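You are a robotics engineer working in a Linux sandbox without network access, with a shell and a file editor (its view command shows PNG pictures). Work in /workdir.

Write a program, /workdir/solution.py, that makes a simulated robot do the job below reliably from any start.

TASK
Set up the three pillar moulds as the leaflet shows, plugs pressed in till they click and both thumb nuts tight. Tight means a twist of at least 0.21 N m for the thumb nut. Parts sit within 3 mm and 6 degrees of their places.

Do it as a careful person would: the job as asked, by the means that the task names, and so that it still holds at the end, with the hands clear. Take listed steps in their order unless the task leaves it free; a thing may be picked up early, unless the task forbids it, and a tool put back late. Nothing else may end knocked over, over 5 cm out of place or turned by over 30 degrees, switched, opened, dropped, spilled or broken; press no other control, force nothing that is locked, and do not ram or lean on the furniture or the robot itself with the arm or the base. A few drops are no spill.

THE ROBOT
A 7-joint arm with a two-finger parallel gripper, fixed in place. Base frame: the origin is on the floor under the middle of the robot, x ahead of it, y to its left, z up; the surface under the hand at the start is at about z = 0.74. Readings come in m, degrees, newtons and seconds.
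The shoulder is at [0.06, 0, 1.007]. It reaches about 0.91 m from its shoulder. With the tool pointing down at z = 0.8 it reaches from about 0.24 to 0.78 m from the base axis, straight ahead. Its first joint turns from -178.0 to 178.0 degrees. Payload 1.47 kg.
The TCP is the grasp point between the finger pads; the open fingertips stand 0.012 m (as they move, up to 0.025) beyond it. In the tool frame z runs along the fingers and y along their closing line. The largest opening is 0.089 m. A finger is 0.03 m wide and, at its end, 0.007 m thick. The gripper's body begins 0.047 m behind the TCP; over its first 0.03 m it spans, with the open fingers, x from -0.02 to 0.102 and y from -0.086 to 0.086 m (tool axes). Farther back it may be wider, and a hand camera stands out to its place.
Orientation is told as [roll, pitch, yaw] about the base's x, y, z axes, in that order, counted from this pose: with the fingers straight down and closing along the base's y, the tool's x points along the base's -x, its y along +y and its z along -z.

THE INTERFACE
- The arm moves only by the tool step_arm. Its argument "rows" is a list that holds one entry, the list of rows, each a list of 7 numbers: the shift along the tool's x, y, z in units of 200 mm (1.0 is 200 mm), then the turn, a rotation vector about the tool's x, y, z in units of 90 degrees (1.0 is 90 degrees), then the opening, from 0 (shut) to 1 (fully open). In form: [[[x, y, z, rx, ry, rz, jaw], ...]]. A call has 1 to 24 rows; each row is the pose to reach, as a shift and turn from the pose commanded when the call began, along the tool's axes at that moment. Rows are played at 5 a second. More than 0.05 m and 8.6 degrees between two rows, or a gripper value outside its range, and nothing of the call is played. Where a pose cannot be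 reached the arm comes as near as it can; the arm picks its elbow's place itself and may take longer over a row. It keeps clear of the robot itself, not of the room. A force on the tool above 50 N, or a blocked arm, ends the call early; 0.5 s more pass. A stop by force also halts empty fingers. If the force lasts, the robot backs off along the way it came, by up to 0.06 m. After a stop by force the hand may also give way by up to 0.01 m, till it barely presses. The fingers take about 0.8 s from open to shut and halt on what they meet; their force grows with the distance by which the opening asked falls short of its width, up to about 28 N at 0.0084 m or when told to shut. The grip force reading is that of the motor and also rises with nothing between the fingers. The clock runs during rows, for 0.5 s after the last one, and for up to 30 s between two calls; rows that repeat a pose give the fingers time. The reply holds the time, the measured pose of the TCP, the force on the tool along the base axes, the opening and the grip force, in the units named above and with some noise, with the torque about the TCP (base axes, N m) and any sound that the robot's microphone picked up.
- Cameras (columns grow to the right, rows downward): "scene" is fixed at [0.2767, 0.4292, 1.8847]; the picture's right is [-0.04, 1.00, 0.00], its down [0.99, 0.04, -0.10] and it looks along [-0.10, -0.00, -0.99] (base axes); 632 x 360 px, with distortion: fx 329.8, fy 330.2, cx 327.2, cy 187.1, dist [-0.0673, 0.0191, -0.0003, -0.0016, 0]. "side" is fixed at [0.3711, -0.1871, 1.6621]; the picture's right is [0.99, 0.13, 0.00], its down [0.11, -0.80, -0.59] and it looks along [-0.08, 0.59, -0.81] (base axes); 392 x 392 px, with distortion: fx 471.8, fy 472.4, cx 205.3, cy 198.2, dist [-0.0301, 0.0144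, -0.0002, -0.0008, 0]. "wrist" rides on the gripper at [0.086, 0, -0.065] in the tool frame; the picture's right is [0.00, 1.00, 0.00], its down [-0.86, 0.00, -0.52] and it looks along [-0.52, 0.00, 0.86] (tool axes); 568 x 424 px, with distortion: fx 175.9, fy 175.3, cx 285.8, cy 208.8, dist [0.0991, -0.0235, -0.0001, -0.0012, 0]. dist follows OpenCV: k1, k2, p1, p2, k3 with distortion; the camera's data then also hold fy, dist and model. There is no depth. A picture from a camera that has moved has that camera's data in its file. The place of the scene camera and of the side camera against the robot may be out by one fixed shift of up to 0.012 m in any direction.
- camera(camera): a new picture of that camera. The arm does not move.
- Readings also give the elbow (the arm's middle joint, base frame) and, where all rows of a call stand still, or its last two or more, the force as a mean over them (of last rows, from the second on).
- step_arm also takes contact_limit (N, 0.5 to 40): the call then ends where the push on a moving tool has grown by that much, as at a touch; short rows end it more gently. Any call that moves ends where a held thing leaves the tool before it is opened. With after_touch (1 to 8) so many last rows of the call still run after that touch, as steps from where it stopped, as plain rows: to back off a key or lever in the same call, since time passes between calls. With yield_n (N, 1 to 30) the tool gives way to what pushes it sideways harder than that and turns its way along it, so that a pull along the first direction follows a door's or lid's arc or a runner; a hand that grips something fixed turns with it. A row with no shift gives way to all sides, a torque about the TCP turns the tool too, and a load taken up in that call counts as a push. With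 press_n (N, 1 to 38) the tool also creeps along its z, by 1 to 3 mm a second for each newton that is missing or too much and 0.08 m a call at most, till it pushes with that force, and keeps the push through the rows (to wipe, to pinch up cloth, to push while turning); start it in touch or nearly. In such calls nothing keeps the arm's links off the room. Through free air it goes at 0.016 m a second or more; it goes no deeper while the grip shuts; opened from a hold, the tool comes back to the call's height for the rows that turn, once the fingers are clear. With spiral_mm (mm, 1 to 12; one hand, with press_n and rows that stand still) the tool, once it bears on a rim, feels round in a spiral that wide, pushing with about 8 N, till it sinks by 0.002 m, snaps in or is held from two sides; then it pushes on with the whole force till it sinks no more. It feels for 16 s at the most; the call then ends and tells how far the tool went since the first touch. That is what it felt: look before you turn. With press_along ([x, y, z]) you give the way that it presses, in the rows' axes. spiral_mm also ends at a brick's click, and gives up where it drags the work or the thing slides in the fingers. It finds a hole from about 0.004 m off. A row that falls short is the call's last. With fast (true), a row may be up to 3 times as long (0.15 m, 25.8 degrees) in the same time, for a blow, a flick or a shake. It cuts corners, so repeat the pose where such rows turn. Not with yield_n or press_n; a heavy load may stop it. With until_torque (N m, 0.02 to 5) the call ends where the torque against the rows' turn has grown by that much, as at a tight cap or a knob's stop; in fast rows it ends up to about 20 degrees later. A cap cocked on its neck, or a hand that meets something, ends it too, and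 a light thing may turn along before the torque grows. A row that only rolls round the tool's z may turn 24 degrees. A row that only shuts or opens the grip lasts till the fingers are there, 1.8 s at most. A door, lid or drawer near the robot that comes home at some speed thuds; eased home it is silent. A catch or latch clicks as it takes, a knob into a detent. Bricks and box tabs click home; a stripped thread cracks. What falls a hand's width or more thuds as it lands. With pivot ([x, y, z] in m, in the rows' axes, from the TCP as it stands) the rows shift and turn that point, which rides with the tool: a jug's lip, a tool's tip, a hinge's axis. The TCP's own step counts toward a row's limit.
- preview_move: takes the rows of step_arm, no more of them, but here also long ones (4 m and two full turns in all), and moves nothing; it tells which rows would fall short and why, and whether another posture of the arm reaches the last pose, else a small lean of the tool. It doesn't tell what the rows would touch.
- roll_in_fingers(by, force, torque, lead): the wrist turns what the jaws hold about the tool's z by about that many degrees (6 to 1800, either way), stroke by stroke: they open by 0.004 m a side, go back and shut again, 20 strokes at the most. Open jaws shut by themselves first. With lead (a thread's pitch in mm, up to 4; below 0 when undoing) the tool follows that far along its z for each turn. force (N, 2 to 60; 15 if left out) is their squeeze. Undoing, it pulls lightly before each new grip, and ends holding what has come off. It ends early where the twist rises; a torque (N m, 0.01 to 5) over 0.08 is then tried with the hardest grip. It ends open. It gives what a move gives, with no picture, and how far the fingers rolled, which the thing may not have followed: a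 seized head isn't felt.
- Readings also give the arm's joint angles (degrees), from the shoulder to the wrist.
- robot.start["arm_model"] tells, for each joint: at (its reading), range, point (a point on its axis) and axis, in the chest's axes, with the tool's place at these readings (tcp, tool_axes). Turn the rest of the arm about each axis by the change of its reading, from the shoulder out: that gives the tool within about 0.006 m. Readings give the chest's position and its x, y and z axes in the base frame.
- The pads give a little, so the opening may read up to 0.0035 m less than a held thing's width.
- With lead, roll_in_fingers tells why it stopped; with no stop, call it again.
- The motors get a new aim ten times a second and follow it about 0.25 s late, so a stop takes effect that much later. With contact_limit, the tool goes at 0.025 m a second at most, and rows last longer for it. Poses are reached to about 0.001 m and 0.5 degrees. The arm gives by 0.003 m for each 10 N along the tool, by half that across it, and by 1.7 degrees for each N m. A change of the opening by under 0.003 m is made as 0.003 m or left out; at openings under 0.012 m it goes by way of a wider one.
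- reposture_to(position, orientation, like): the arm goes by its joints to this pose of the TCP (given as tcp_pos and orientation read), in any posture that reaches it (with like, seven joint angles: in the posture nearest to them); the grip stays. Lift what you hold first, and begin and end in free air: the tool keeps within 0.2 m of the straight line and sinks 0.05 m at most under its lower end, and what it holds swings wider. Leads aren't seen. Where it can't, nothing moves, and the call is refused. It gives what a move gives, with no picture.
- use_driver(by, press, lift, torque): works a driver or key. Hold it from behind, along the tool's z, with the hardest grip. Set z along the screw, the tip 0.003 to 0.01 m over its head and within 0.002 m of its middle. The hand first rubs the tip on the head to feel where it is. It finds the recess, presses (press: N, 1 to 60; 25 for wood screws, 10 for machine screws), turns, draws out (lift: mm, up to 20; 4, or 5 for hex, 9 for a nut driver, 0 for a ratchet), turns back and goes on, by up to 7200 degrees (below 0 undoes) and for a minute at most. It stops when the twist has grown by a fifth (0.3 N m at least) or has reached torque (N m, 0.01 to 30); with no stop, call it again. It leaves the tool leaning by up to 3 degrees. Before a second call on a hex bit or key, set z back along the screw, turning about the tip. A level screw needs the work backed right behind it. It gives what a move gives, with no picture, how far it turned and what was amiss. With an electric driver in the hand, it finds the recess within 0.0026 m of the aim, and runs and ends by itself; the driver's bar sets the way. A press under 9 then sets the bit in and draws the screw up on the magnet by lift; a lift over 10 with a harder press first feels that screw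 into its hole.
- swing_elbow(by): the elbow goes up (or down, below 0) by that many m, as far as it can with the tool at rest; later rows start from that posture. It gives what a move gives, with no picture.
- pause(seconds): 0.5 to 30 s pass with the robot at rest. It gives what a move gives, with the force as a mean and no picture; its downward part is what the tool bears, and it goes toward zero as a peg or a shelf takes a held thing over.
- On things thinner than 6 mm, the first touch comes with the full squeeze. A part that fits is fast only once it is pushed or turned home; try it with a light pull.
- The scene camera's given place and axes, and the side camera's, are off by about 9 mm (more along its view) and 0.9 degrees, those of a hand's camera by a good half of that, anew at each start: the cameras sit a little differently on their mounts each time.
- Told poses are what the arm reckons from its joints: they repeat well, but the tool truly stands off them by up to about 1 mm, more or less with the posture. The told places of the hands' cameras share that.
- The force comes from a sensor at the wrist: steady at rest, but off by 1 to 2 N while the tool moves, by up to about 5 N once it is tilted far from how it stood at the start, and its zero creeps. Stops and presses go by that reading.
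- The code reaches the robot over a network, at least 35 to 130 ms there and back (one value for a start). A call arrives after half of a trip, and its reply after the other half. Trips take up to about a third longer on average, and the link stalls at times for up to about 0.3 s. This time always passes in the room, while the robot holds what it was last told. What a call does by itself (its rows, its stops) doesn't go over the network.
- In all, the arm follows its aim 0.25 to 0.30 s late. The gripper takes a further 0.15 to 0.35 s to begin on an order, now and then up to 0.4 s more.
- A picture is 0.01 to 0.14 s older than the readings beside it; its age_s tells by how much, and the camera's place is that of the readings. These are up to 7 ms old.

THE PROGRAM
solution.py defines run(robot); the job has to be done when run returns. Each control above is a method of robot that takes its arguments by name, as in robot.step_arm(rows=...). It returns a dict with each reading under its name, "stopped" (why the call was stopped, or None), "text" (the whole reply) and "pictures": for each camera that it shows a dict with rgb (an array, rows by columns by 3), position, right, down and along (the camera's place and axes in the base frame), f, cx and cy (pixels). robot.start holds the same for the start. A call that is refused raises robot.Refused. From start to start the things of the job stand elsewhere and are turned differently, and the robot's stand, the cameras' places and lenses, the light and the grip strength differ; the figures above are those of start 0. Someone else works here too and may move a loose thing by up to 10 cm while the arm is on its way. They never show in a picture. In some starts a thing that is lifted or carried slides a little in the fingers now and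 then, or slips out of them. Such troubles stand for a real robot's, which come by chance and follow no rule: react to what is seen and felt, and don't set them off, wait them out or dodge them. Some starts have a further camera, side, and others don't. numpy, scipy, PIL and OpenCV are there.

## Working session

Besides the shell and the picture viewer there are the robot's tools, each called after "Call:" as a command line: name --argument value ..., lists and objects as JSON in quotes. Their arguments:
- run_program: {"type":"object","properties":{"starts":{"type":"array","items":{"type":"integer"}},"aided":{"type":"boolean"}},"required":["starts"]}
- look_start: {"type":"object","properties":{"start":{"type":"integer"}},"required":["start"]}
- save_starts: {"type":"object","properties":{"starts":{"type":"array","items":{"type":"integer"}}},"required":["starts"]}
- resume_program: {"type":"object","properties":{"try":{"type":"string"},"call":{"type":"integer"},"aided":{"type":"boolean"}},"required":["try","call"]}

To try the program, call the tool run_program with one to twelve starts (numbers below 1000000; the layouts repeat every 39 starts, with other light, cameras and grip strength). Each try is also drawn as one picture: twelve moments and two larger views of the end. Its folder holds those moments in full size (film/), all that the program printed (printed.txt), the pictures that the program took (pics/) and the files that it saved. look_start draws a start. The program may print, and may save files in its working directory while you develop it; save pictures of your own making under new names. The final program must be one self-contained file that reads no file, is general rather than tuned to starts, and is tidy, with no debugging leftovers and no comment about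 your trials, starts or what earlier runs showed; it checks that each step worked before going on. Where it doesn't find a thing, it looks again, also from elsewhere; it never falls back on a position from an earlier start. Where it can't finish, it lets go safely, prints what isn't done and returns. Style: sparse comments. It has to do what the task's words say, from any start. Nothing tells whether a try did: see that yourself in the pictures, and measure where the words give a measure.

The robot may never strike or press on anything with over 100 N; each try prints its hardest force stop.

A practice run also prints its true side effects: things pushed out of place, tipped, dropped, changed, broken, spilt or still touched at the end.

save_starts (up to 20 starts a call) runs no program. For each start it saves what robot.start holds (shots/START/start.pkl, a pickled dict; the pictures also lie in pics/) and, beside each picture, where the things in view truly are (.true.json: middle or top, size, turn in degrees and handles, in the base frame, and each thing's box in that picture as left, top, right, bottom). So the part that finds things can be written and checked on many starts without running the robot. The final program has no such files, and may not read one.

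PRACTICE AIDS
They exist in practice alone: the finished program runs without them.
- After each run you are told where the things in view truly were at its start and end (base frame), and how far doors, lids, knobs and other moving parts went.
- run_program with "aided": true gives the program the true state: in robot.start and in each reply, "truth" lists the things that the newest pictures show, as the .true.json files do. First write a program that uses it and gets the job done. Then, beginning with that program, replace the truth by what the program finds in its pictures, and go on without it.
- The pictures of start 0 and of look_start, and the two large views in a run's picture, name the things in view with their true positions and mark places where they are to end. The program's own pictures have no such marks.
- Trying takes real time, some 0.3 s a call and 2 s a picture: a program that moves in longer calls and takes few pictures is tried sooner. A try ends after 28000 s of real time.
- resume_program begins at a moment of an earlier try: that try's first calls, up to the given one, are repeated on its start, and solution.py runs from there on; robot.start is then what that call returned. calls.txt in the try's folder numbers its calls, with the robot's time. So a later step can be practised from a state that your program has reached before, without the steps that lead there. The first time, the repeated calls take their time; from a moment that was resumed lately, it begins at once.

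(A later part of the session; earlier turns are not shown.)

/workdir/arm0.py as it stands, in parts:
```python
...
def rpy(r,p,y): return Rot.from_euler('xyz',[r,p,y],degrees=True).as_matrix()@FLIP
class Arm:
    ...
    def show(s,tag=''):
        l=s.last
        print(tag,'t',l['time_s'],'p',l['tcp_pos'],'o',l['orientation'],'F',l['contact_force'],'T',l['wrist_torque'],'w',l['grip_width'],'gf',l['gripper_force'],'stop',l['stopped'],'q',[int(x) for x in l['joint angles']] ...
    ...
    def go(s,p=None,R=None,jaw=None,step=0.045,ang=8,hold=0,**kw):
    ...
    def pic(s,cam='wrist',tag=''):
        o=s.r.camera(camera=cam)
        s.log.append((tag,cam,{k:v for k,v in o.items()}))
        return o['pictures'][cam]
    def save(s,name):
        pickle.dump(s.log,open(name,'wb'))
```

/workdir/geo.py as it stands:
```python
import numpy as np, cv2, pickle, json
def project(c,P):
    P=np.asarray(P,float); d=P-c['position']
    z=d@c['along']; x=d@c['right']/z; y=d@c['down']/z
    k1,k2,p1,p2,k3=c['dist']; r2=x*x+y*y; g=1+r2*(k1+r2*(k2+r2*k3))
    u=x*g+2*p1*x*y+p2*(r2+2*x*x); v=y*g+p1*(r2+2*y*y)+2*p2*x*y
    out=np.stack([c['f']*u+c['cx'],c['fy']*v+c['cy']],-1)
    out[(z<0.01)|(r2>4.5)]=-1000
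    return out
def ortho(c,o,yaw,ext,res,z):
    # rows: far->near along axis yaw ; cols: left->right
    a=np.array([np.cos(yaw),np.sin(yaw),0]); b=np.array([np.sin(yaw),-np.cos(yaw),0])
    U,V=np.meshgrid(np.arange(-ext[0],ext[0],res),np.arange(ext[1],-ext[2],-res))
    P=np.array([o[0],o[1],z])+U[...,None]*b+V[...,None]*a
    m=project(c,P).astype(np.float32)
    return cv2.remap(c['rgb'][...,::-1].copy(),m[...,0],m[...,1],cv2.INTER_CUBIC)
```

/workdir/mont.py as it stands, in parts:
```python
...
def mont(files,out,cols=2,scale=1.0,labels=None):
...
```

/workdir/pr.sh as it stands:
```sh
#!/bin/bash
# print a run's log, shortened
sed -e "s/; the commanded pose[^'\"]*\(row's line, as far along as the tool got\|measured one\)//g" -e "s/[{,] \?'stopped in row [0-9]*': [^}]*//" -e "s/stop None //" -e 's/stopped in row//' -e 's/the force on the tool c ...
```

Call:
resume_program --try "runs/008_start9" --call 113 --aided true

```text
start 9: the program ran to its end; ended at 451 s after 44 calls; force stops 0; side effects: none; picture: runs/009_start9/film.png
truly, at the start (base frame, m): slim mould tube middle [0.439, 0.131, 0.78], turned 58.0 degrees; wick pin middle [0.417, -0.206, 0.806], turned 96.0 degrees; medium mould tube middle [0.42, 0.461, 0.78], turned 111.0 degrees; wick pin middle [0.421, -0.246, 0.806], turned 96.0 degrees; wide mould tube middle [0.504, 0.383, 0.78], turned -176.0 degrees; wick pin middle [0.425, -0.285, 0.806], turned 96.0 degrees; wick bar middle [0.313, -0.146, 0.747], turned 101.0 degrees; mould plug middle [0.316, 0.344, 0.752], turned 145.0 degrees; mould plug middle [0.405, 0.354, 0.752], turned 112.0 degrees; mould plug middle [0.432, 0.264, 0.752], turned -51.0 degrees; thumb nut middle [0.455, 0.02, 0.747],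 turned 71.0 degrees; thumb nut middle [0.532, -0.385, 0.747], turned 98.0 degrees; mould leaflet middle [0.547, 0.034, 0.89], turned -89.0 degrees
truly, at the end (base frame, m): slim mould tube middle [0.385, 0.116, 0.805], turned -32.0 degrees; wick pin middle [0.417, -0.206, 0.806], turned 96.0 degrees; medium mould tube middle [0.385, 0.056, 0.805], turned 53.0 degrees; wick pin middle [0.421, -0.246, 0.806], turned 96.0 degrees; wide mould tube middle [0.385, -0.011, 0.805], turned 102.0 degrees; wick pin middle [0.425, -0.285, 0.806], turned 96.0 degrees; wick bar middle [0.385, 0.049, 0.859], turned -90.0 degrees; mould plug middle [0.385, 0.116, 0.765], turned 62.0 degrees; mould plug middle [0.385, 0.055, 0.765], turned 141.0 degrees; mould plug middle [0.385, -0.012, 0.765], turned -39.0 degrees; thumb nut middle [0.455, 0.02, 0.747], turned 71.0 degrees; thumb nut middle [0.385, -0.062, 0.865], turned 122.0 degrees; mould leaflet middle [0.547, 0.033, 0.89], turned -89.0 degrees; pin block middle [0.422, -0.245, 0.76], turned -84.0 degrees
e now lies on the row's line, as far along as the tool got"}
press t 266.8 p [0.3846, -0.0615, 0.8906] o [0.3, -0.2, -90.3] F [-7.3, -3.3, 10.9] T [0.0, -0.01, -0.03] w 0.0268 gf 28.2 stop None q [46, -37, -55, 149, -35, 58, -71] {'mean force': [0.27, 0.92, 6.47], 'the tool went since the first touch': [-0.0001, 0.0, -0.0012]}
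roll t 331.6 p [0.3855, -0.0616, 0.8864] o [-0.4, 0.6, 9.4] F [-0.6, 0.1, 0.0] T [-0.04, -0.08, 0.0] w 0.0413 gf 0.1 stop None q [-26, -21, 15, 151, 6, 49, 154] {'mean force': [-1.35, -0.05, -0.61], 'fingers rolled': 1160.0, 'strokes': 7}
time_s: 331.6
tcp_pos: [0.3855, -0.0616, 0.8864]
orientation: [-0.4, 0.6, 9.4]
contact_force: [-0.6, 0.1, 0.0]
mean force: [-1.35, -0.05, -0.61]
wrist_torque: [-0.04, -0.08, 0.0]
grip_width: 0.0413
gripper_force: 0.1
joint angles: [-26.3, -21.0, 15.9, 151.2, 6.6, 49.7, 154.8]
elbow: [0.0141, 0.0389, 1.299]
chest position: [-0.0002, -0.0001, 1.007]
chest axes: [[1.0, 0.0, 0.0], [0.0, 1.0, 0.0], [0.0, 0.0, 1.0]]
fingers rolled: 1160.0
strokes: 7
roll t 394.9 p [0.3836, -0.0616, 0.8828] o [-0.1, 0.3, -31.1] F [-0.4, 0.3, 0.1] T [-0.03, -0.07, 0.0] w 0.0413 gf 0.0 stop None q [-64, -32, 52, 150, 31, 55, 175] {'mean force': [-0.72, 0.28, 0.85], 'fingers rolled': 940.0, 'strokes': 6}
time_s: 394.9
tcp_pos: [0.3836, -0.0616, 0.8828]
orientation: [-0.1, 0.3, -31.1]
contact_force: [-0.4, 0.3, 0.1]
mean force: [-0.72, 0.28, 0.85]
wrist_torque: [-0.03, -0.07, 0.0]
grip_width: 0.0413
gripper_force: 0.0
joint angles: [-64.6, -32.8, 52.8, 150.4, 31.5, 55.7, 175.2]
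elbow: [0.0409, 0.1371, 1.2701]
chest position: [-0.0002, -0.0001, 1.007]
chest axes: [[1.0, 0.0, 0.0], [0.0, 1.0, 0.0], [0.0, 0.0, 1.0]]
fingers rolled: 940.0
strokes: 6
roll t 450.3 p [0.3848, -0.0615, 0.8831] o [0.6, -0.7, 100.1] F [-0.4, 0.0, 0.0] T [-0.01, -0.07, -0.01] w 0.0404 gf 0.0 stop the twist at the wrist rose to the torque asked for q [-31, -20, 20, 151, 9, 49, 61] {'mean force': [-0.31, -0.11, 0.04], 'fingers rolled': 286.0, 'strokes': 7}
time_s: 450.3
tcp_pos: [0.3848, -0.0615, 0.8831]
orientation: [0.6, -0.7, 100.1]
contact_force: [-0.4, 0.0, 0.0]
mean force: [-0.31, -0.11, 0.04]
wrist_torque: [-0.01, -0.07, -0.01]
grip_width: 0.0404
gripper_force: 0.0
joint angles: [-31.0, -20.9, 20.0, 151.2, 9.8, 49.8, 61.3]
elbow: [0.019, 0.046, 1.2981]
chest position: [-0.0002, -0.0001, 1.007]
chest axes: [[1.0, 0.0, 0.0], [0.0, 1.0, 0.0], [0.0, 0.0, 1.0]]
fingers rolled: 286.0
strokes: 7
stopped: the twist at the wrist rose to the torque asked for
```

```bash
cd /workdir; ./pr.sh runs/009_start9 250| grep -E "^(at|touch|press|pause|grip |roll|out of|stopped)"; cat runs/009_start9/calls.txt | sed -n 114,160p | tr '\n' ';'; python3 - <<'E'
from geo import *; from mont import mont
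L=pickle.load(open('runs/009_start9/exp.pkl','rb'))
print([t for t,c,o in L])
g=[o['pictures'][c]['rgb'][:,130:440,::-1] for t,c,o in L if c=='wrist']
mont(g[:1]+g[2:4]+g[-7:],'v/a2.png',5,1.1)
E
```

```text
at t 213.3 p [0.4552, 0.0204, 0.784] o [-0.1, 0.2, 0.0] F [-0.3, -0.2, 0.1] T [0.02, 0.0, 0.0] w 0.0404 gf 0.1 stop  5: TOUCH }
grip t 215.2 p [0.4553, 0.0203, 0.784] o [-0.1, 0.2, -0.1] F [-0.2, -0.2, -0.5] T [0.02, -0.04, -0.01] w 0.0 gf 19.3 {'mean force': [-0.25, -0.11, -0.43]}
touch t 222.8 p [0.3843, 0.1622, 0.8932] o [0.0, -0.2, -89.8] F [-0.4, 0.3, 0.4] T [-0.03, -0.03, 0.0] w 0.0 gf 19.8 stop  6: TOUCH }
roll t 225.0 p [0.3844, 0.1622, 0.8932] o [0.0, -0.2, -89.8] F [-0.3, 0.3, -0.1] T [-0.05, -0.05, 0.0] w 0.0 gf 20.5 stop the jaws are shut, and hold nothing {'mean force': [-0.19, 0.19, -0.08], 'fingers rolled': 0.0, 'strokes': 0}
stopped: the jaws are shut, and hold nothing
roll t 227.1 p [0.3844, 0.1622, 0.8932] o [0.0, -0.2, -89.8] F [-0.2, 0.2, 0.0] T [-0.04, -0.04, 0.0] w 0.0 gf 19.9 stop the jaws are shut, and hold nothing {'mean force': [-0.16, 0.22, -0.09], 'fingers rolled': 0.0, 'strokes': 0}
stopped: the jaws are shut, and hold nothing
roll t 229.2 p [0.3844, 0.1622, 0.8932] o [0.0, -0.2, -89.8] F [-0.1, 0.2, 0.0] T [-0.03, -0.01, 0.0] w 0.0 gf 20.0 stop the jaws are shut, and hold nothing {'mean force': [-0.2, 0.24, -0.09], 'fingers rolled': 0.0, 'strokes': 0}
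stopped: the jaws are shut, and hold nothing
roll t 231.4 p [0.3844, 0.1622, 0.8932] o [0.0, -0.2, -89.8] F [-0.3, 0.2, -0.2] T [-0.03, -0.05, 0.0] w 0.0 gf 19.9 stop the jaws are shut, and hold nothing {'mean force': [-0.22, 0.25, -0.07], 'fingers rolled': 0.0, 'strokes': 0}
stopped: the jaws are shut, and hold nothing
at t 239.0 p [0.5304, -0.3857, 0.7662] o [0.0, -0.1, -40.1] F [-0.4, 0.1, -0.4] T [-0.02, -0.05, -0.01] w 0.0439 gf 0.1 
grip t 241.0 p [0.5303, -0.3857, 0.7661] o [0.0, -0.1, -40.1] F [-0.5, 0.2, -0.5] T [0.0, -0.06, -0.01] w 0.0268 gf 28.2 {'mean force': [-0.4, 0.13, -0.4]}
touch t 249.6 p [0.3848, -0.0619, 0.8935] o [0.2, 0.0, -90.0] F [-2.6, 1.6, -0.9] T [0.02, -0.04, -0.01] w 0.0268 gf 28.0 stop  5: TOUCH }
press t 266.8 p [0.3846, -0.0615, 0.8906] o [0.3, -0.2, -90.3] F [-7.3, -3.3, 10.9] T [0.0, -0.01, -0.03] w 0.0268 gf 28.2 {'mean force': [0.27, 0.92, 6.47], 'the tool went since the first touch': [-0.0001, 0.0, -0.0012]}
roll t 331.6 p [0.3855, -0.0616, 0.8864] o [-0.4, 0.6, 9.4] F [-0.6, 0.1, 0.0] T [-0.04, -0.08, 0.0] w 0.0413 gf 0.1 {'mean force': [-1.35, -0.05, -0.61], 'fingers rolled': 1160.0, 'strokes': 7}
roll t 394.9 p [0.3836, -0.0616, 0.8828] o [-0.1, 0.3, -31.1] F [-0.4, 0.3, 0.1] T [-0.03, -0.07, 0.0] w 0.0413 gf 0.0 {'mean force': [-0.72, 0.28, 0.85], 'fingers rolled': 940.0, 'strokes': 6}
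roll t 450.3 p [0.3848, -0.0615, 0.8831] o [0.6, -0.7, 100.1] F [-0.4, 0.0, 0.0] T [-0.01, -0.07, -0.01] w 0.0404 gf 0.0 stop the twist at the wrist rose to the torque asked for {'mean force': [-0.31, -0.11, 0.04], 'fingers rolled': 286.0, 'strokes':
stopped: the twist at the wrist rose to the torque asked for
114 201.2 s step_arm;115 204.4 s step_arm;116 208.6 s step_arm;117 210.2 s step_arm;118 211.5 s step_arm;119 211.6 s camera;120 213.3 s step_arm;121 215.2 s step_arm;122 216.6 s step_arm;123 219.6 s step_arm;124 221.0 s step_arm;125 221.0 s camera;126 222.8 s step_arm;127 222.8 s camera;128 225.0 s roll_in_fingers;129 225.0 s camera;130 227.1 s roll_in_fingers;131 227.2 s camera;132 229.2 s roll_in_fingers;133 229.3 s camera;134 231.4 s roll_in_fingers;135 231.4 s camera;136 233.0 s step_arm;137 233.0 s camera;138 233.8 s step_arm;139 237.0 s step_arm;140 239.0 s step_arm;141 241.0 s step_arm;142 242.8 s step_arm;143 245.7 s step_arm;144 247.9 s step_arm;145 248.0 s camera;146 249.6 s step_arm;147 249.6 s camera;148 266.8 s step_arm;149 266.9 s camera;150 331.6 s roll_in_fingers;151 331.7 s camera;152 394.9 s roll_in_fingers;153 395.0 s camera;154 450.3 s roll_in_fingers;155 450.4 s camera;156 451.4 s step_arm;157 451.4 s camera;['pre', 'over', 'touch', 'roll', 'roll', 'roll', 'roll', 'after', 'over', 'touch', 'pressed', 'roll', 'roll', 'roll', 'after']
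```

View /workdir/v/a2.png

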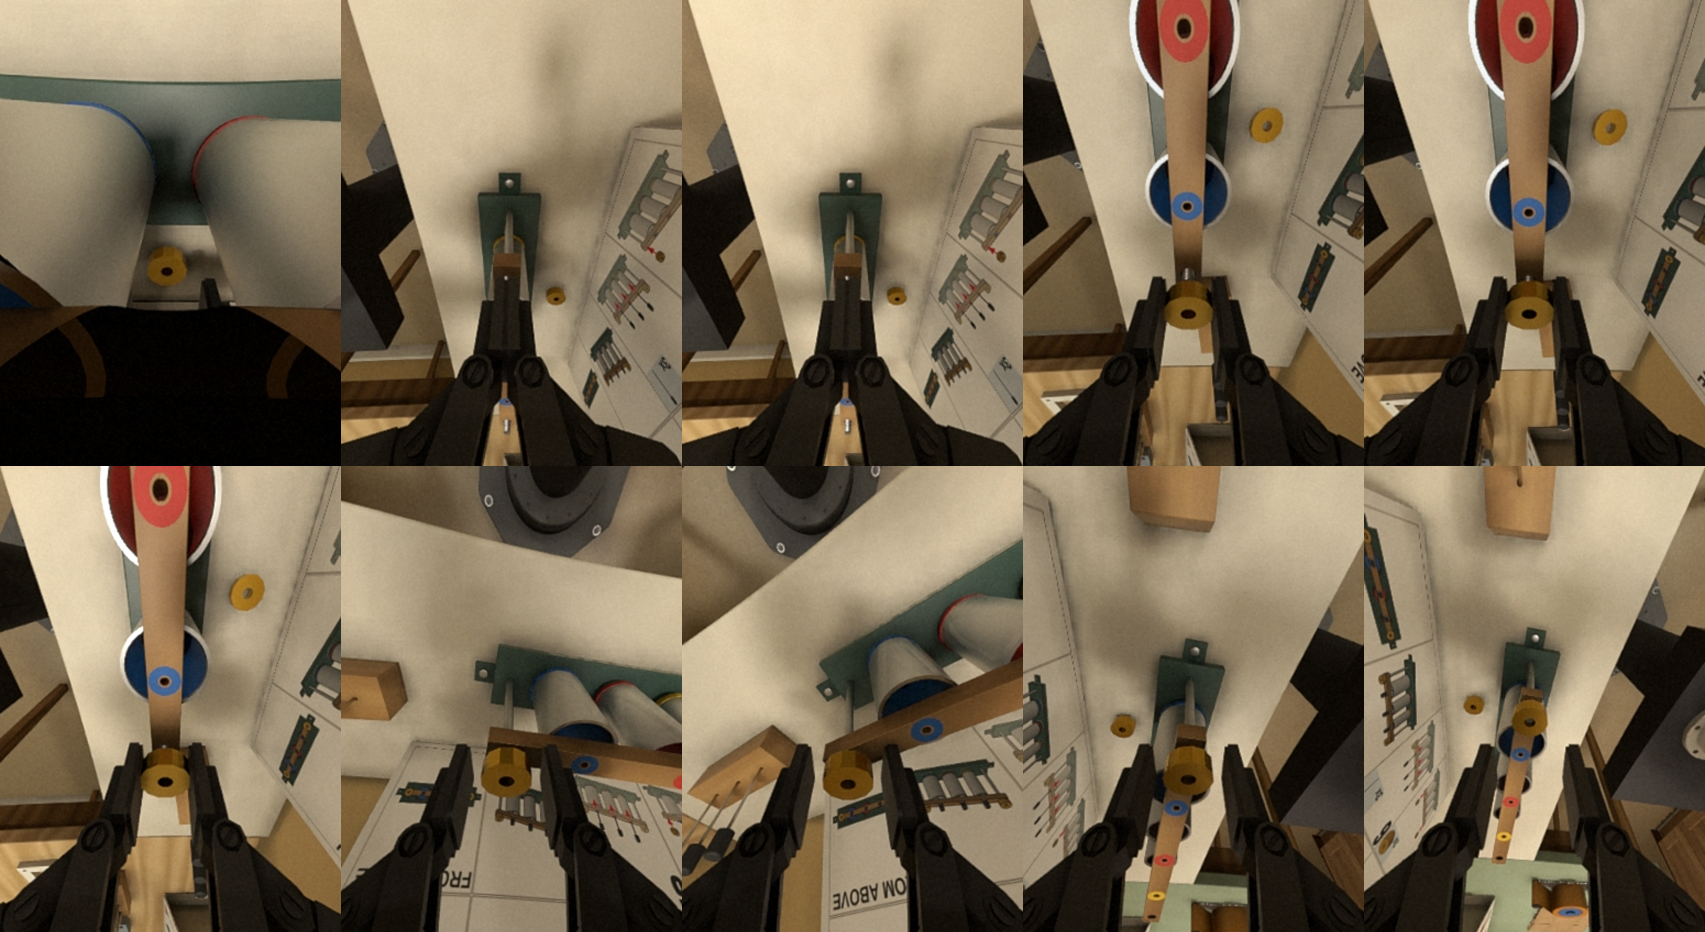

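```bash
cd /workdir; ls -la --time-style=full-iso runs/009_start9 | cut -c30-; cat > exp7.py <<'E'
def tip(w): return 0.059098+np.sqrt(0.055**2-(w/2-0.009)**2)+0.061-0.15
J=lambda w: w/0.0888
def run(robot):
    a=Arm(robot)
    a.go([0.34,0.05,0.96]); a.go(R=rpy(0,0,-170)); a.go(R=rpy(0,0,-84))
    bx,by=0.3846,0.05
    for xy,s,ex in (((0.417,-0.206),-0.066,0),((0.421,-0.246),-0.005,0),((0.425,-0.285),0.062,0.0015)):
        w=0.015
        a.go([a.p[0],a.p[1],0.92]); a.go([xy[0],xy[1],0.92],rpy(0,0,-84),jaw=J(w+0.016),hold=1); a.pic(tag='hover')
        a.go([xy[0],xy[1],0.849+tip(w)],hold=1,step=0.03); a.show('at')
        a.go(jaw=0,hold=1); a.show('grip'); a.pic(tag='grip'); a.go([xy[0],xy[1],1.0],step=0.03,hold=1); a.show('up'); a.pic(tag='held')
        a.go([bx,by-s,1.0],rpy(0,0,-90)); a.go([bx+ex,by-s,0.989],hold=2,step=0.03); a.show('over'); a.pic(tag='over')
        p0=a.p.copy()
        for dx,dy in ((0,0),(0,.001),(0,-.001),(0,.002),(0,-.002),(0.001,0),(-.001,0),(0,.003),(0,-.003)):
            a.go(p0+[dx,dy,0],hold=1)
            a.go(a.p-[0,0,0.012],step=0.001,contact_limit=1.5); a.show('touch %g %g'%(dx,dy))
            if a.p[2]<0.98: break
            a.go(a.p+[0,0,0.004])
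        a.pic(tag='touch')
        if a.p[2]<0.98:
            a.go([a.p[0],a.p[1],0.88],step=0.005,contact_limit=3); a.show('down'); a.pic(tag='down')
            a.go(jaw=J(0.03),hold=1); a.go([a.p[0],a.p[1],0.93],step=0.03)
        else: break
    a.save('exp.pkl')
E
cat arm0.py exp7.py > solution.py
```

```text
4096 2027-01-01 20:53:37.785013772 +0000 .
4096 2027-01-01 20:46:00.412994481 +0000 ..
3077 1970-01-01 00:00:00.000000000 +0000 calls.txt
5661 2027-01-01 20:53:24.073013194 +0000 exp.pkl
4096 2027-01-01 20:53:37.721013769 +0000 film
0368 1970-01-01 00:00:00.000000000 +0000 film.png
4096 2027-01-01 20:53:24.023653976 +0000 pics
7996 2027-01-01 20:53:21.565013088 +0000 printed.txt
3985 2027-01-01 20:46:00.425813210 +0000 solution.py
```

Call:
resume_program --try "runs/008_start9" --call 113 --aided true

```text
start 9: the program ran to its end; ended at 312 s after 87 calls; force stops 0; side effects: none; picture: runs/010_start9/film.png
truly, at the start (base frame, m): slim mould tube middle [0.439, 0.131, 0.78], turned 58.0 degrees; wick pin middle [0.417, -0.206, 0.806], turned 96.0 degrees; medium mould tube middle [0.42, 0.461, 0.78], turned 111.0 degrees; wick pin middle [0.421, -0.246, 0.806], turned 96.0 degrees; wide mould tube middle [0.504, 0.383, 0.78], turned -176.0 degrees; wick pin middle [0.425, -0.285, 0.806], turned 96.0 degrees; wick bar middle [0.313, -0.146, 0.747], turned 101.0 degrees; mould plug middle [0.316, 0.344, 0.752], turned 145.0 degrees; mould plug middle [0.405, 0.354, 0.752], turned 112.0 degrees; mould plug middle [0.432, 0.264, 0.752], turned -51.0 degrees; thumb nut middle [0.455, 0.02, 0.747], turned 71.0 degrees; thumb nut middle [0.532, -0.385, 0.747], turned 98.0 degrees; mould leaflet middle [0.547, 0.034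, 0.89], turned -89.0 degrees
truly, at the end (base frame, m): slim mould tube middle [0.385, 0.116, 0.805], turned -32.0 degrees; wick pin middle [0.385, 0.115, 0.819], turned 90.0 degrees; medium mould tube middle [0.385, 0.056, 0.805], turned 53.0 degrees; wick pin middle [0.385, 0.054, 0.819], turned 89.0 degrees; wide mould tube middle [0.385, -0.011, 0.805], turned 102.0 degrees; wick pin middle [0.386, -0.013, 0.819], turned 90.0 degrees; wick bar middle [0.386, 0.049, 0.852], turned -90.0 degrees; mould plug middle [0.385, 0.116, 0.765], turned 62.0 degrees; mould plug middle [0.385, 0.055, 0.765], turned 141.0 degrees; mould plug middle [0.385, -0.012, 0.765], turned -40.0 degrees; thumb nut middle [0.455, 0.02, 0.747], turned 71.0 degrees; thumb nut middle [0.532, -0.385, 0.747], turned 98.0 degrees; mould leaflet middle [0.547, 0.034, 0.89], turned -89.0 degrees; pin block middle [0.422, -0.245, 0.76], turned -84.0 degrees
[-0.1, -0.4, -90.0] F [-0.9, 0.2, 0.5] T [-0.02, -0.09, -0.01] w 0.0149 gf 28.3 stop stopped in row 6: the force on the tool changed by as much as was asked; the commanded pose now lies on the row's line, as far along as the tool got q [34, -34, -30, 140, -17, 71, -75] {'stopped in row 6': "the force on the tool changed by as much as was asked; the commanded pose now lies on the row's line, as far along as the tool got"}
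touch 0 0.001 t 293.9 p [0.3867, -0.0115, 0.9871] o [-0.1, -0.4, -90.0] F [-0.6, 0.0, 0.3] T [-0.01, -0.07, 0.0] w 0.0149 gf 27.9 stop stopped in row 5: the force on the tool changed by as much as was asked; the commanded pose now lies on the row's line, as far along as the tool got q [34, -33, -29, 140, -17, 71, -75] {'stopped in row 5': "the force on the tool changed by as much as was asked; the commanded pose now lies on the row's line, as far along as the tool got"}
touch 0 -0.001 t 297.2 p [0.3855, -0.0121, 0.9869] o [-0.1, -0.4, -90.0] F [-0.7, -0.1, 0.4] T [0.01, -0.09, -0.01] w 0.0149 gf 27.8 stop stopped in row 5: the force on the tool changed by as much as was asked; the commanded pose now lies on the row's line, as far along as the tool got q [33, -34, -29, 140, -17, 71, -75] {'stopped in row 5': "the force on the tool changed by as much as was asked; the commanded pose now lies on the row's line, as far along as the tool got"}
touch 0 0.002 t 300.4 p [0.3866, -0.0107, 0.987] o [-0.1, -0.4, -90.0] F [-0.9, 0.0, 0.1] T [-0.02, -0.12, 0.0] w 0.0149 gf 28.2 stop stopped in row 5: the force on the tool changed by as much as was asked; the commanded pose now lies on the row's line, as far along as the tool got q [34, -33, -29, 140, -17, 71, -75] {'stopped in row 5': "the force on the tool changed by as much as was asked; the commanded pose now lies on the row's line, as far along as the tool got"}
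touch 0 -0.002 t 305.4 p [0.3855, -0.0136, 0.9768] o [-0.1, -0.5, -90.0] F [-0.4, -0.1, -0.3] T [0.01, -0.07, -0.01] w 0.0149 gf 27.9 stop None q [33, -33, -30, 141, -17, 69, -75] 
down t 309.9 p [0.3862, -0.0132, 0.89] o [-0.1, -0.4, -90.0] F [-0.6, 0.5, -0.8] T [0.0, -0.07, -0.01] w 0.0149 gf 28.0 stop stopped in row 20: the force on the tool changed by as much as was asked; the commanded pose now lies on the row's line, as far along as the tool got q [33, -26, -35, 151, -19, 52, -76] {'stopped in row 20': "the force on the tool changed by as much as was asked; the commanded pose now lies on the row's line, as far along as the tool got"}
```

```bash
cd /workdir && ls && cat arm0.py && cat fitlib.py && cat fitbase.py
```

```text
arm0.py
bases.pkl
exp1.py
exp2.py
exp3.py
exp4.py
exp5.py
exp6.py
exp7.py
fitbase.py
fitlib.py
fitparts.py
geo.py
lay.py
ls2.py
ls_starts.py
mont.py
pics
pr.sh
runs
shots
solution.py
start0
v
x9.pkl
import numpy as np, pickle, os
from scipy.spatial.transform import Rotation as Rot
FLIP=np.diag([-1.,1.,-1.])
def rpy(r,p,y): return Rot.from_euler('xyz',[r,p,y],degrees=True).as_matrix()@FLIP
class Arm:
    def __init__(s,robot):
        s.r=robot; s.last=robot.start
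        s.p,s.R=s.meas(); s.jaw=min(1.0,s.last['grip_width']/0.0888); s.n=0; s.log=[]
    def meas(s):
        return np.array(s.last['tcp_pos'],float), rpy(*s.last['orientation'])
    def show(s,tag=''):
        l=s.last
        print(tag,'t',l['time_s'],'p',l['tcp_pos'],'o',l['orientation'],'F',l['contact_force'],'T',l['wrist_torque'],'w',l['grip_width'],'gf',l['gripper_force'],'stop',l['stopped'],'q',[int(x) for x in l['joint angles']], {k:v for k,v in l.items() if k not in ('time_s','tcp_pos','orientation','contact_force','wrist_torque','grip_width','gripper_force','stopped','text','pictures','truth','chest position','chest axes','elbow','arm_model','joint angles',"joints allow a turn about the tool's z of")} or '')
    def call(s,name,**kw):
        s.last=getattr(s.r,name)(**kw); s.p,s.R=s.meas(); return s.last
    def go(s,p=None,R=None,jaw=None,step=0.045,ang=8,hold=0,**kw):
        p=s.p if p is None else np.array(p,float); R=s.R if R is None else R
        jaw=s.jaw if jaw is None else jaw
        d=p-s.p; w=Rot.from_matrix(s.R.T@R).as_rotvec()
        n=max(1,int(np.ceil(max(np.linalg.norm(d)/step,np.degrees(np.linalg.norm(w))/ang))))
        p0,R0=s.p.copy(),s.R.copy()
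        poses=[(p0+d*k/n,R0@Rot.from_rotvec(w*k/n).as_matrix()) for k in range(1,n+1)]
        poses+=[poses[-1]]*hold
        while poses:
            ch,poses=poses[:24],poses[24:]
            rows=[list(s.R.T@(q-s.p)/0.2)+list(Rot.from_matrix(s.R.T@Q).as_rotvec()/(np.pi/2))+[jaw] for q,Q in ch]
            s.last=s.r.step_arm(rows=[[[float(x) for x in r] for r in rows]],**kw)
            s.p,s.R=ch[-1]; s.jaw=jaw
            m,M=s.meas()
            if s.last['stopped'] or 'press_n' in kw or np.linalg.norm(m-s.p)>0.004 or Rot.from_matrix(M.T@s.R).magnitude()>0.025:
                if not kw: print('SHORT',s.last['text'])
                s.p,s.R=m,M; break
        return s.last
    def pic(s,cam='wrist',tag=''):
        o=s.r.camera(camera=cam)
        s.log.append((tag,cam,{k:v for k,v in o.items()}))
        return o['pictures'][cam]
    def save(s,name):
        pickle.dump(s.log,open(name,'wb'))
import numpy as np, cv2, pickle
from scipy.spatial.transform import Rotation as Rot
from scipy.optimize import least_squares
class V:
    def __init__(s,c):
        s.c=c; s.p0=np.array(c['position'],float)
        u,_,vt=np.linalg.svd(np.stack([c['right'],c['down'],c['along']],1)); s.R0=u@vt
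        s.rgb=c['rgb']; s.img=cv2.GaussianBlur(c['rgb'].astype(np.float32),(0,0),0.6); s.set(np.zeros(6))
    def set(s,m):
        s.p=s.p0+s.R0@m[:3]; s.R=s.R0@Rot.from_rotvec(m[3:6]).as_matrix(); return s
    def proj(s,P):
        c=s.c; d=(P-s.p)@s.R; z=np.maximum(d[...,2],1e-3); x=d[...,0]/z; y=d[...,1]/z
        k1,k2,p1,p2,k3=c['dist']; r2=np.minimum(x*x+y*y,4.5); g=1+r2*(k1+r2*(k2+r2*k3))
        return np.stack([c['f']*(x*g+2*p1*x*y+p2*(r2+2*x*x))+c['cx'],c['fy']*(y*g+p1*(r2+2*y*y)+2*p2*x*y)+c['cy']],-1)
    def sample(s,uv):
        uv=uv.astype(np.float32); return cv2.remap(s.img,uv[...,0],uv[...,1],cv2.INTER_LINEAR)
def edges(v,P,N,rng,sign):
    # N: 3D outward direction offsets; sign +1: brighter outside; 0: any
    uv=v.proj(P); t=v.proj(P+N[0]*1e-4)-uv; o=v.proj(P+N[1]*1e-4)-uv
    n=np.stack([t[:,1],-t[:,0]],1); n/=np.linalg.norm(n,axis=1)[:,None]+1e-12; n*=np.sign((n*o).sum(1))[:,None]
    s=np.arange(-rng-1,rng+1.01,0.25); tt=np.stack([-n[:,1],n[:,0]],1)
    pr=sum(v.sample(uv[:,None]+s[None,:,None]*n[:,None]+k*tt[:,None]) for k in (-1,0,1))/3
    d=(pr[:,6:]-pr[:,:-6]); s=s[3:-3]
    g=np.where(sign[:,None]==0,np.linalg.norm(d,axis=2),d.sum(2)/1.73*sign[:,None])
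    i=np.clip(g.argmax(1),1,len(s)-2); k=np.arange(len(P)); a,b,c=g[k,i-1],g[k,i],g[k,i+1]
    off=s[i]+0.25*np.clip(0.5*(a-c)/(a-2*b+c-1e-9),-1,1)
    h,w=v.rgb.shape[:2]
    ok=(uv[:,0]>8)&(uv[:,0]<w-8)&(uv[:,1]>8)&(uv[:,1]<h-8)&(b>5)&(i>1)&(i<len(s)-2)
    return uv+off[:,None]*n,n,ok,b
def fit(views,x0,model,free,rngs,mount=True,verbose=False):
    x=dict(x0)
    for rng in rngs:
        obs=[]
        for v in views:
            if mount: v.set(np.array([x['m%d'%i] for i in range(6)]))
            P,T,O,S,vis=model(x,v); q,n,ok,b=edges(v,P,(T,O),rng,S); obs.append((q,n,ok&vis,x.copy()))
        def res(z):
            y=dict(x); y.update(zip(free,z*1e-3)); out=[]
            for v,(q,n,ok,_) in zip(views,obs):
                if mount: v.set(np.array([y['m%d'%i] for i in range(6)]))
                out.append(((v.proj(model(y,v)[0])-q)*n).sum(1)[ok])
            return np.concatenate(out)
        r=least_squares(res,np.array([x[k] for k in free])*1e3,loss='cauchy',f_scale=max(0.25,rng/6),diff_step=None,max_nfev=12)
        x.update(zip(free,r.x*1e-3)); e=res(r.x)
        if verbose: print(rng,len(e),np.median(abs(e)).round(3))
    sd=np.sqrt(np.diag(np.linalg.pinv(r.jac.T@r.jac)))*0.3
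    return x,dict(zip(free,sd)),obs
def draw(v,P,sc=3,col=(0,255,255),im=None):
    if im is None: im=cv2.resize(v.rgb[...,::-1],None,fx=sc,fy=sc,interpolation=cv2.INTER_CUBIC)
    for u in v.proj(P):
        if abs(u).max()<2000: cv2.circle(im,(int((u[0]+.5)*sc),int((u[1]+.5)*sc)),1,col,-1)
    return im
def circle(c,r,n=40):
    a=np.arange(n)*2*np.pi/n; O=np.stack([np.cos(a),np.sin(a),0*a],1); T=np.stack([-np.sin(a),np.cos(a),0*a],1)
    return np.asarray(c)+r*O,T,O
from fitlib import *; from mont import mont
L=pickle.load(open('runs/005_start9/exp2.pkl','rb'))+pickle.load(open('runs/004_start9/exp1.pkl','rb'))
W=[(t,V(o['pictures'][c])) for t,c,o in L if c=='wrist']
views=[v for t,v in W if t=='base']+[v for t,v in W if t=='bar'][:5]+[v for t,v in W if t==''][5:9]
def model(x,v,rings=True):
    c,s=np.cos(x['yaw']),np.sin(x['yaw']); R=np.array([[s,c,0],[-c,s,0],[0,0,1]]); o=np.array([x['x'],x['y'],x['z']])
    cam=(v.p0-o)@R; out=[]
    for ax,sg,n in ((1,1,50),(1,-1,50),(0,1,24),(0,-1,24)):
        h=(x['a'],x['b']); t=np.linspace(-.96,.96,n); P=np.zeros((n,3)); P[:,ax]=sg*h[ax]; P[:,1-ax]=t*h[1-ax]
        vis=cam[ax]*sg>(.131,.035)[ax]
        P[:,2]=0 if vis else x['h']; T=np.zeros((n,3)); T[:,1-ax]=1; O=np.zeros((n,3)); O[:,ax]=sg
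        out.append((P,T,O,np.ones(n),(abs(t)>0.45)|(ax==1)))
    if x['full']:
      for k in range(3):
        for r,sg in (('ri',-1),('ro',1)):
            P,T,O=circle([x['s%d'%k],0,x['hr']],x[r+'%d'%k])
            d=cam-P; d/=np.linalg.norm(d,axis=1)[:,None]
            out.append((P,T,O*sg,-np.ones(40),(d*O*sg).sum(1)>0.25))
      for k in ('pl','pr'):
        P,T,O=circle([x[k],0,x['hp']],x['rp'],16); out.append((P,T,O,np.zeros(16),np.ones(16,bool)*(cam[2]>.15)))
    P,T,O,S,vis=[np.concatenate(z) for z in zip(*out)]
    return P@R.T+o,T@R.T,O@R.T,S,vis
x=dict(x=.383,y=.041,z=.74,yaw=0.,a=.131,b=.035,h=.016,full=0,s0=-.067,s1=-.005,s2=.065,hr=.022,ri0=.013,ri1=.017,ri2=.021,ro0=.017,ro1=.021,ro2=.025,pl=-.113,pr=.113,hp=.13,rp=.004,**{'m%d'%i:0. for i in range(6)})
M=['m%d'%i for i in range(6)]
x,sd,obs=fit(views,x,model,M+['x','y','yaw'],(14,10,6),verbose=True)
x,sd,obs=fit(views,x,model,M+['x','y','z','yaw','a','b','h'],(4,3,2),verbose=True)
print({k:(round(x[k]*1e3,2),round(sd[k],2)) for k in sd})
x['full']=1
pickle.dump(x,open('x9.pkl','wb'))
mont([draw(views[i],model(x,views[i])[0],1.6) for i in (2,6,12,16)],'v/a2.png',2,1)
x.update(hr=.017,hp=.1255)
G=['s0','s1','s2','hr','ri0','ri1','ri2','ro0','ro1','ro2','pl','pr','hp','rp']
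x,sd,obs=fit(views,x,model,G,(3,2,2),verbose=True)
x,sd,obs=fit(views,x,model,G+M+['x','y','z','yaw','a','b','h'],(2,1.5),verbose=True)
print({k:(float(round(x[k]*1e3,2)),float(round(sd[k],2))) for k in sd})
pickle.dump(x,open('x9.pkl','wb'))
```

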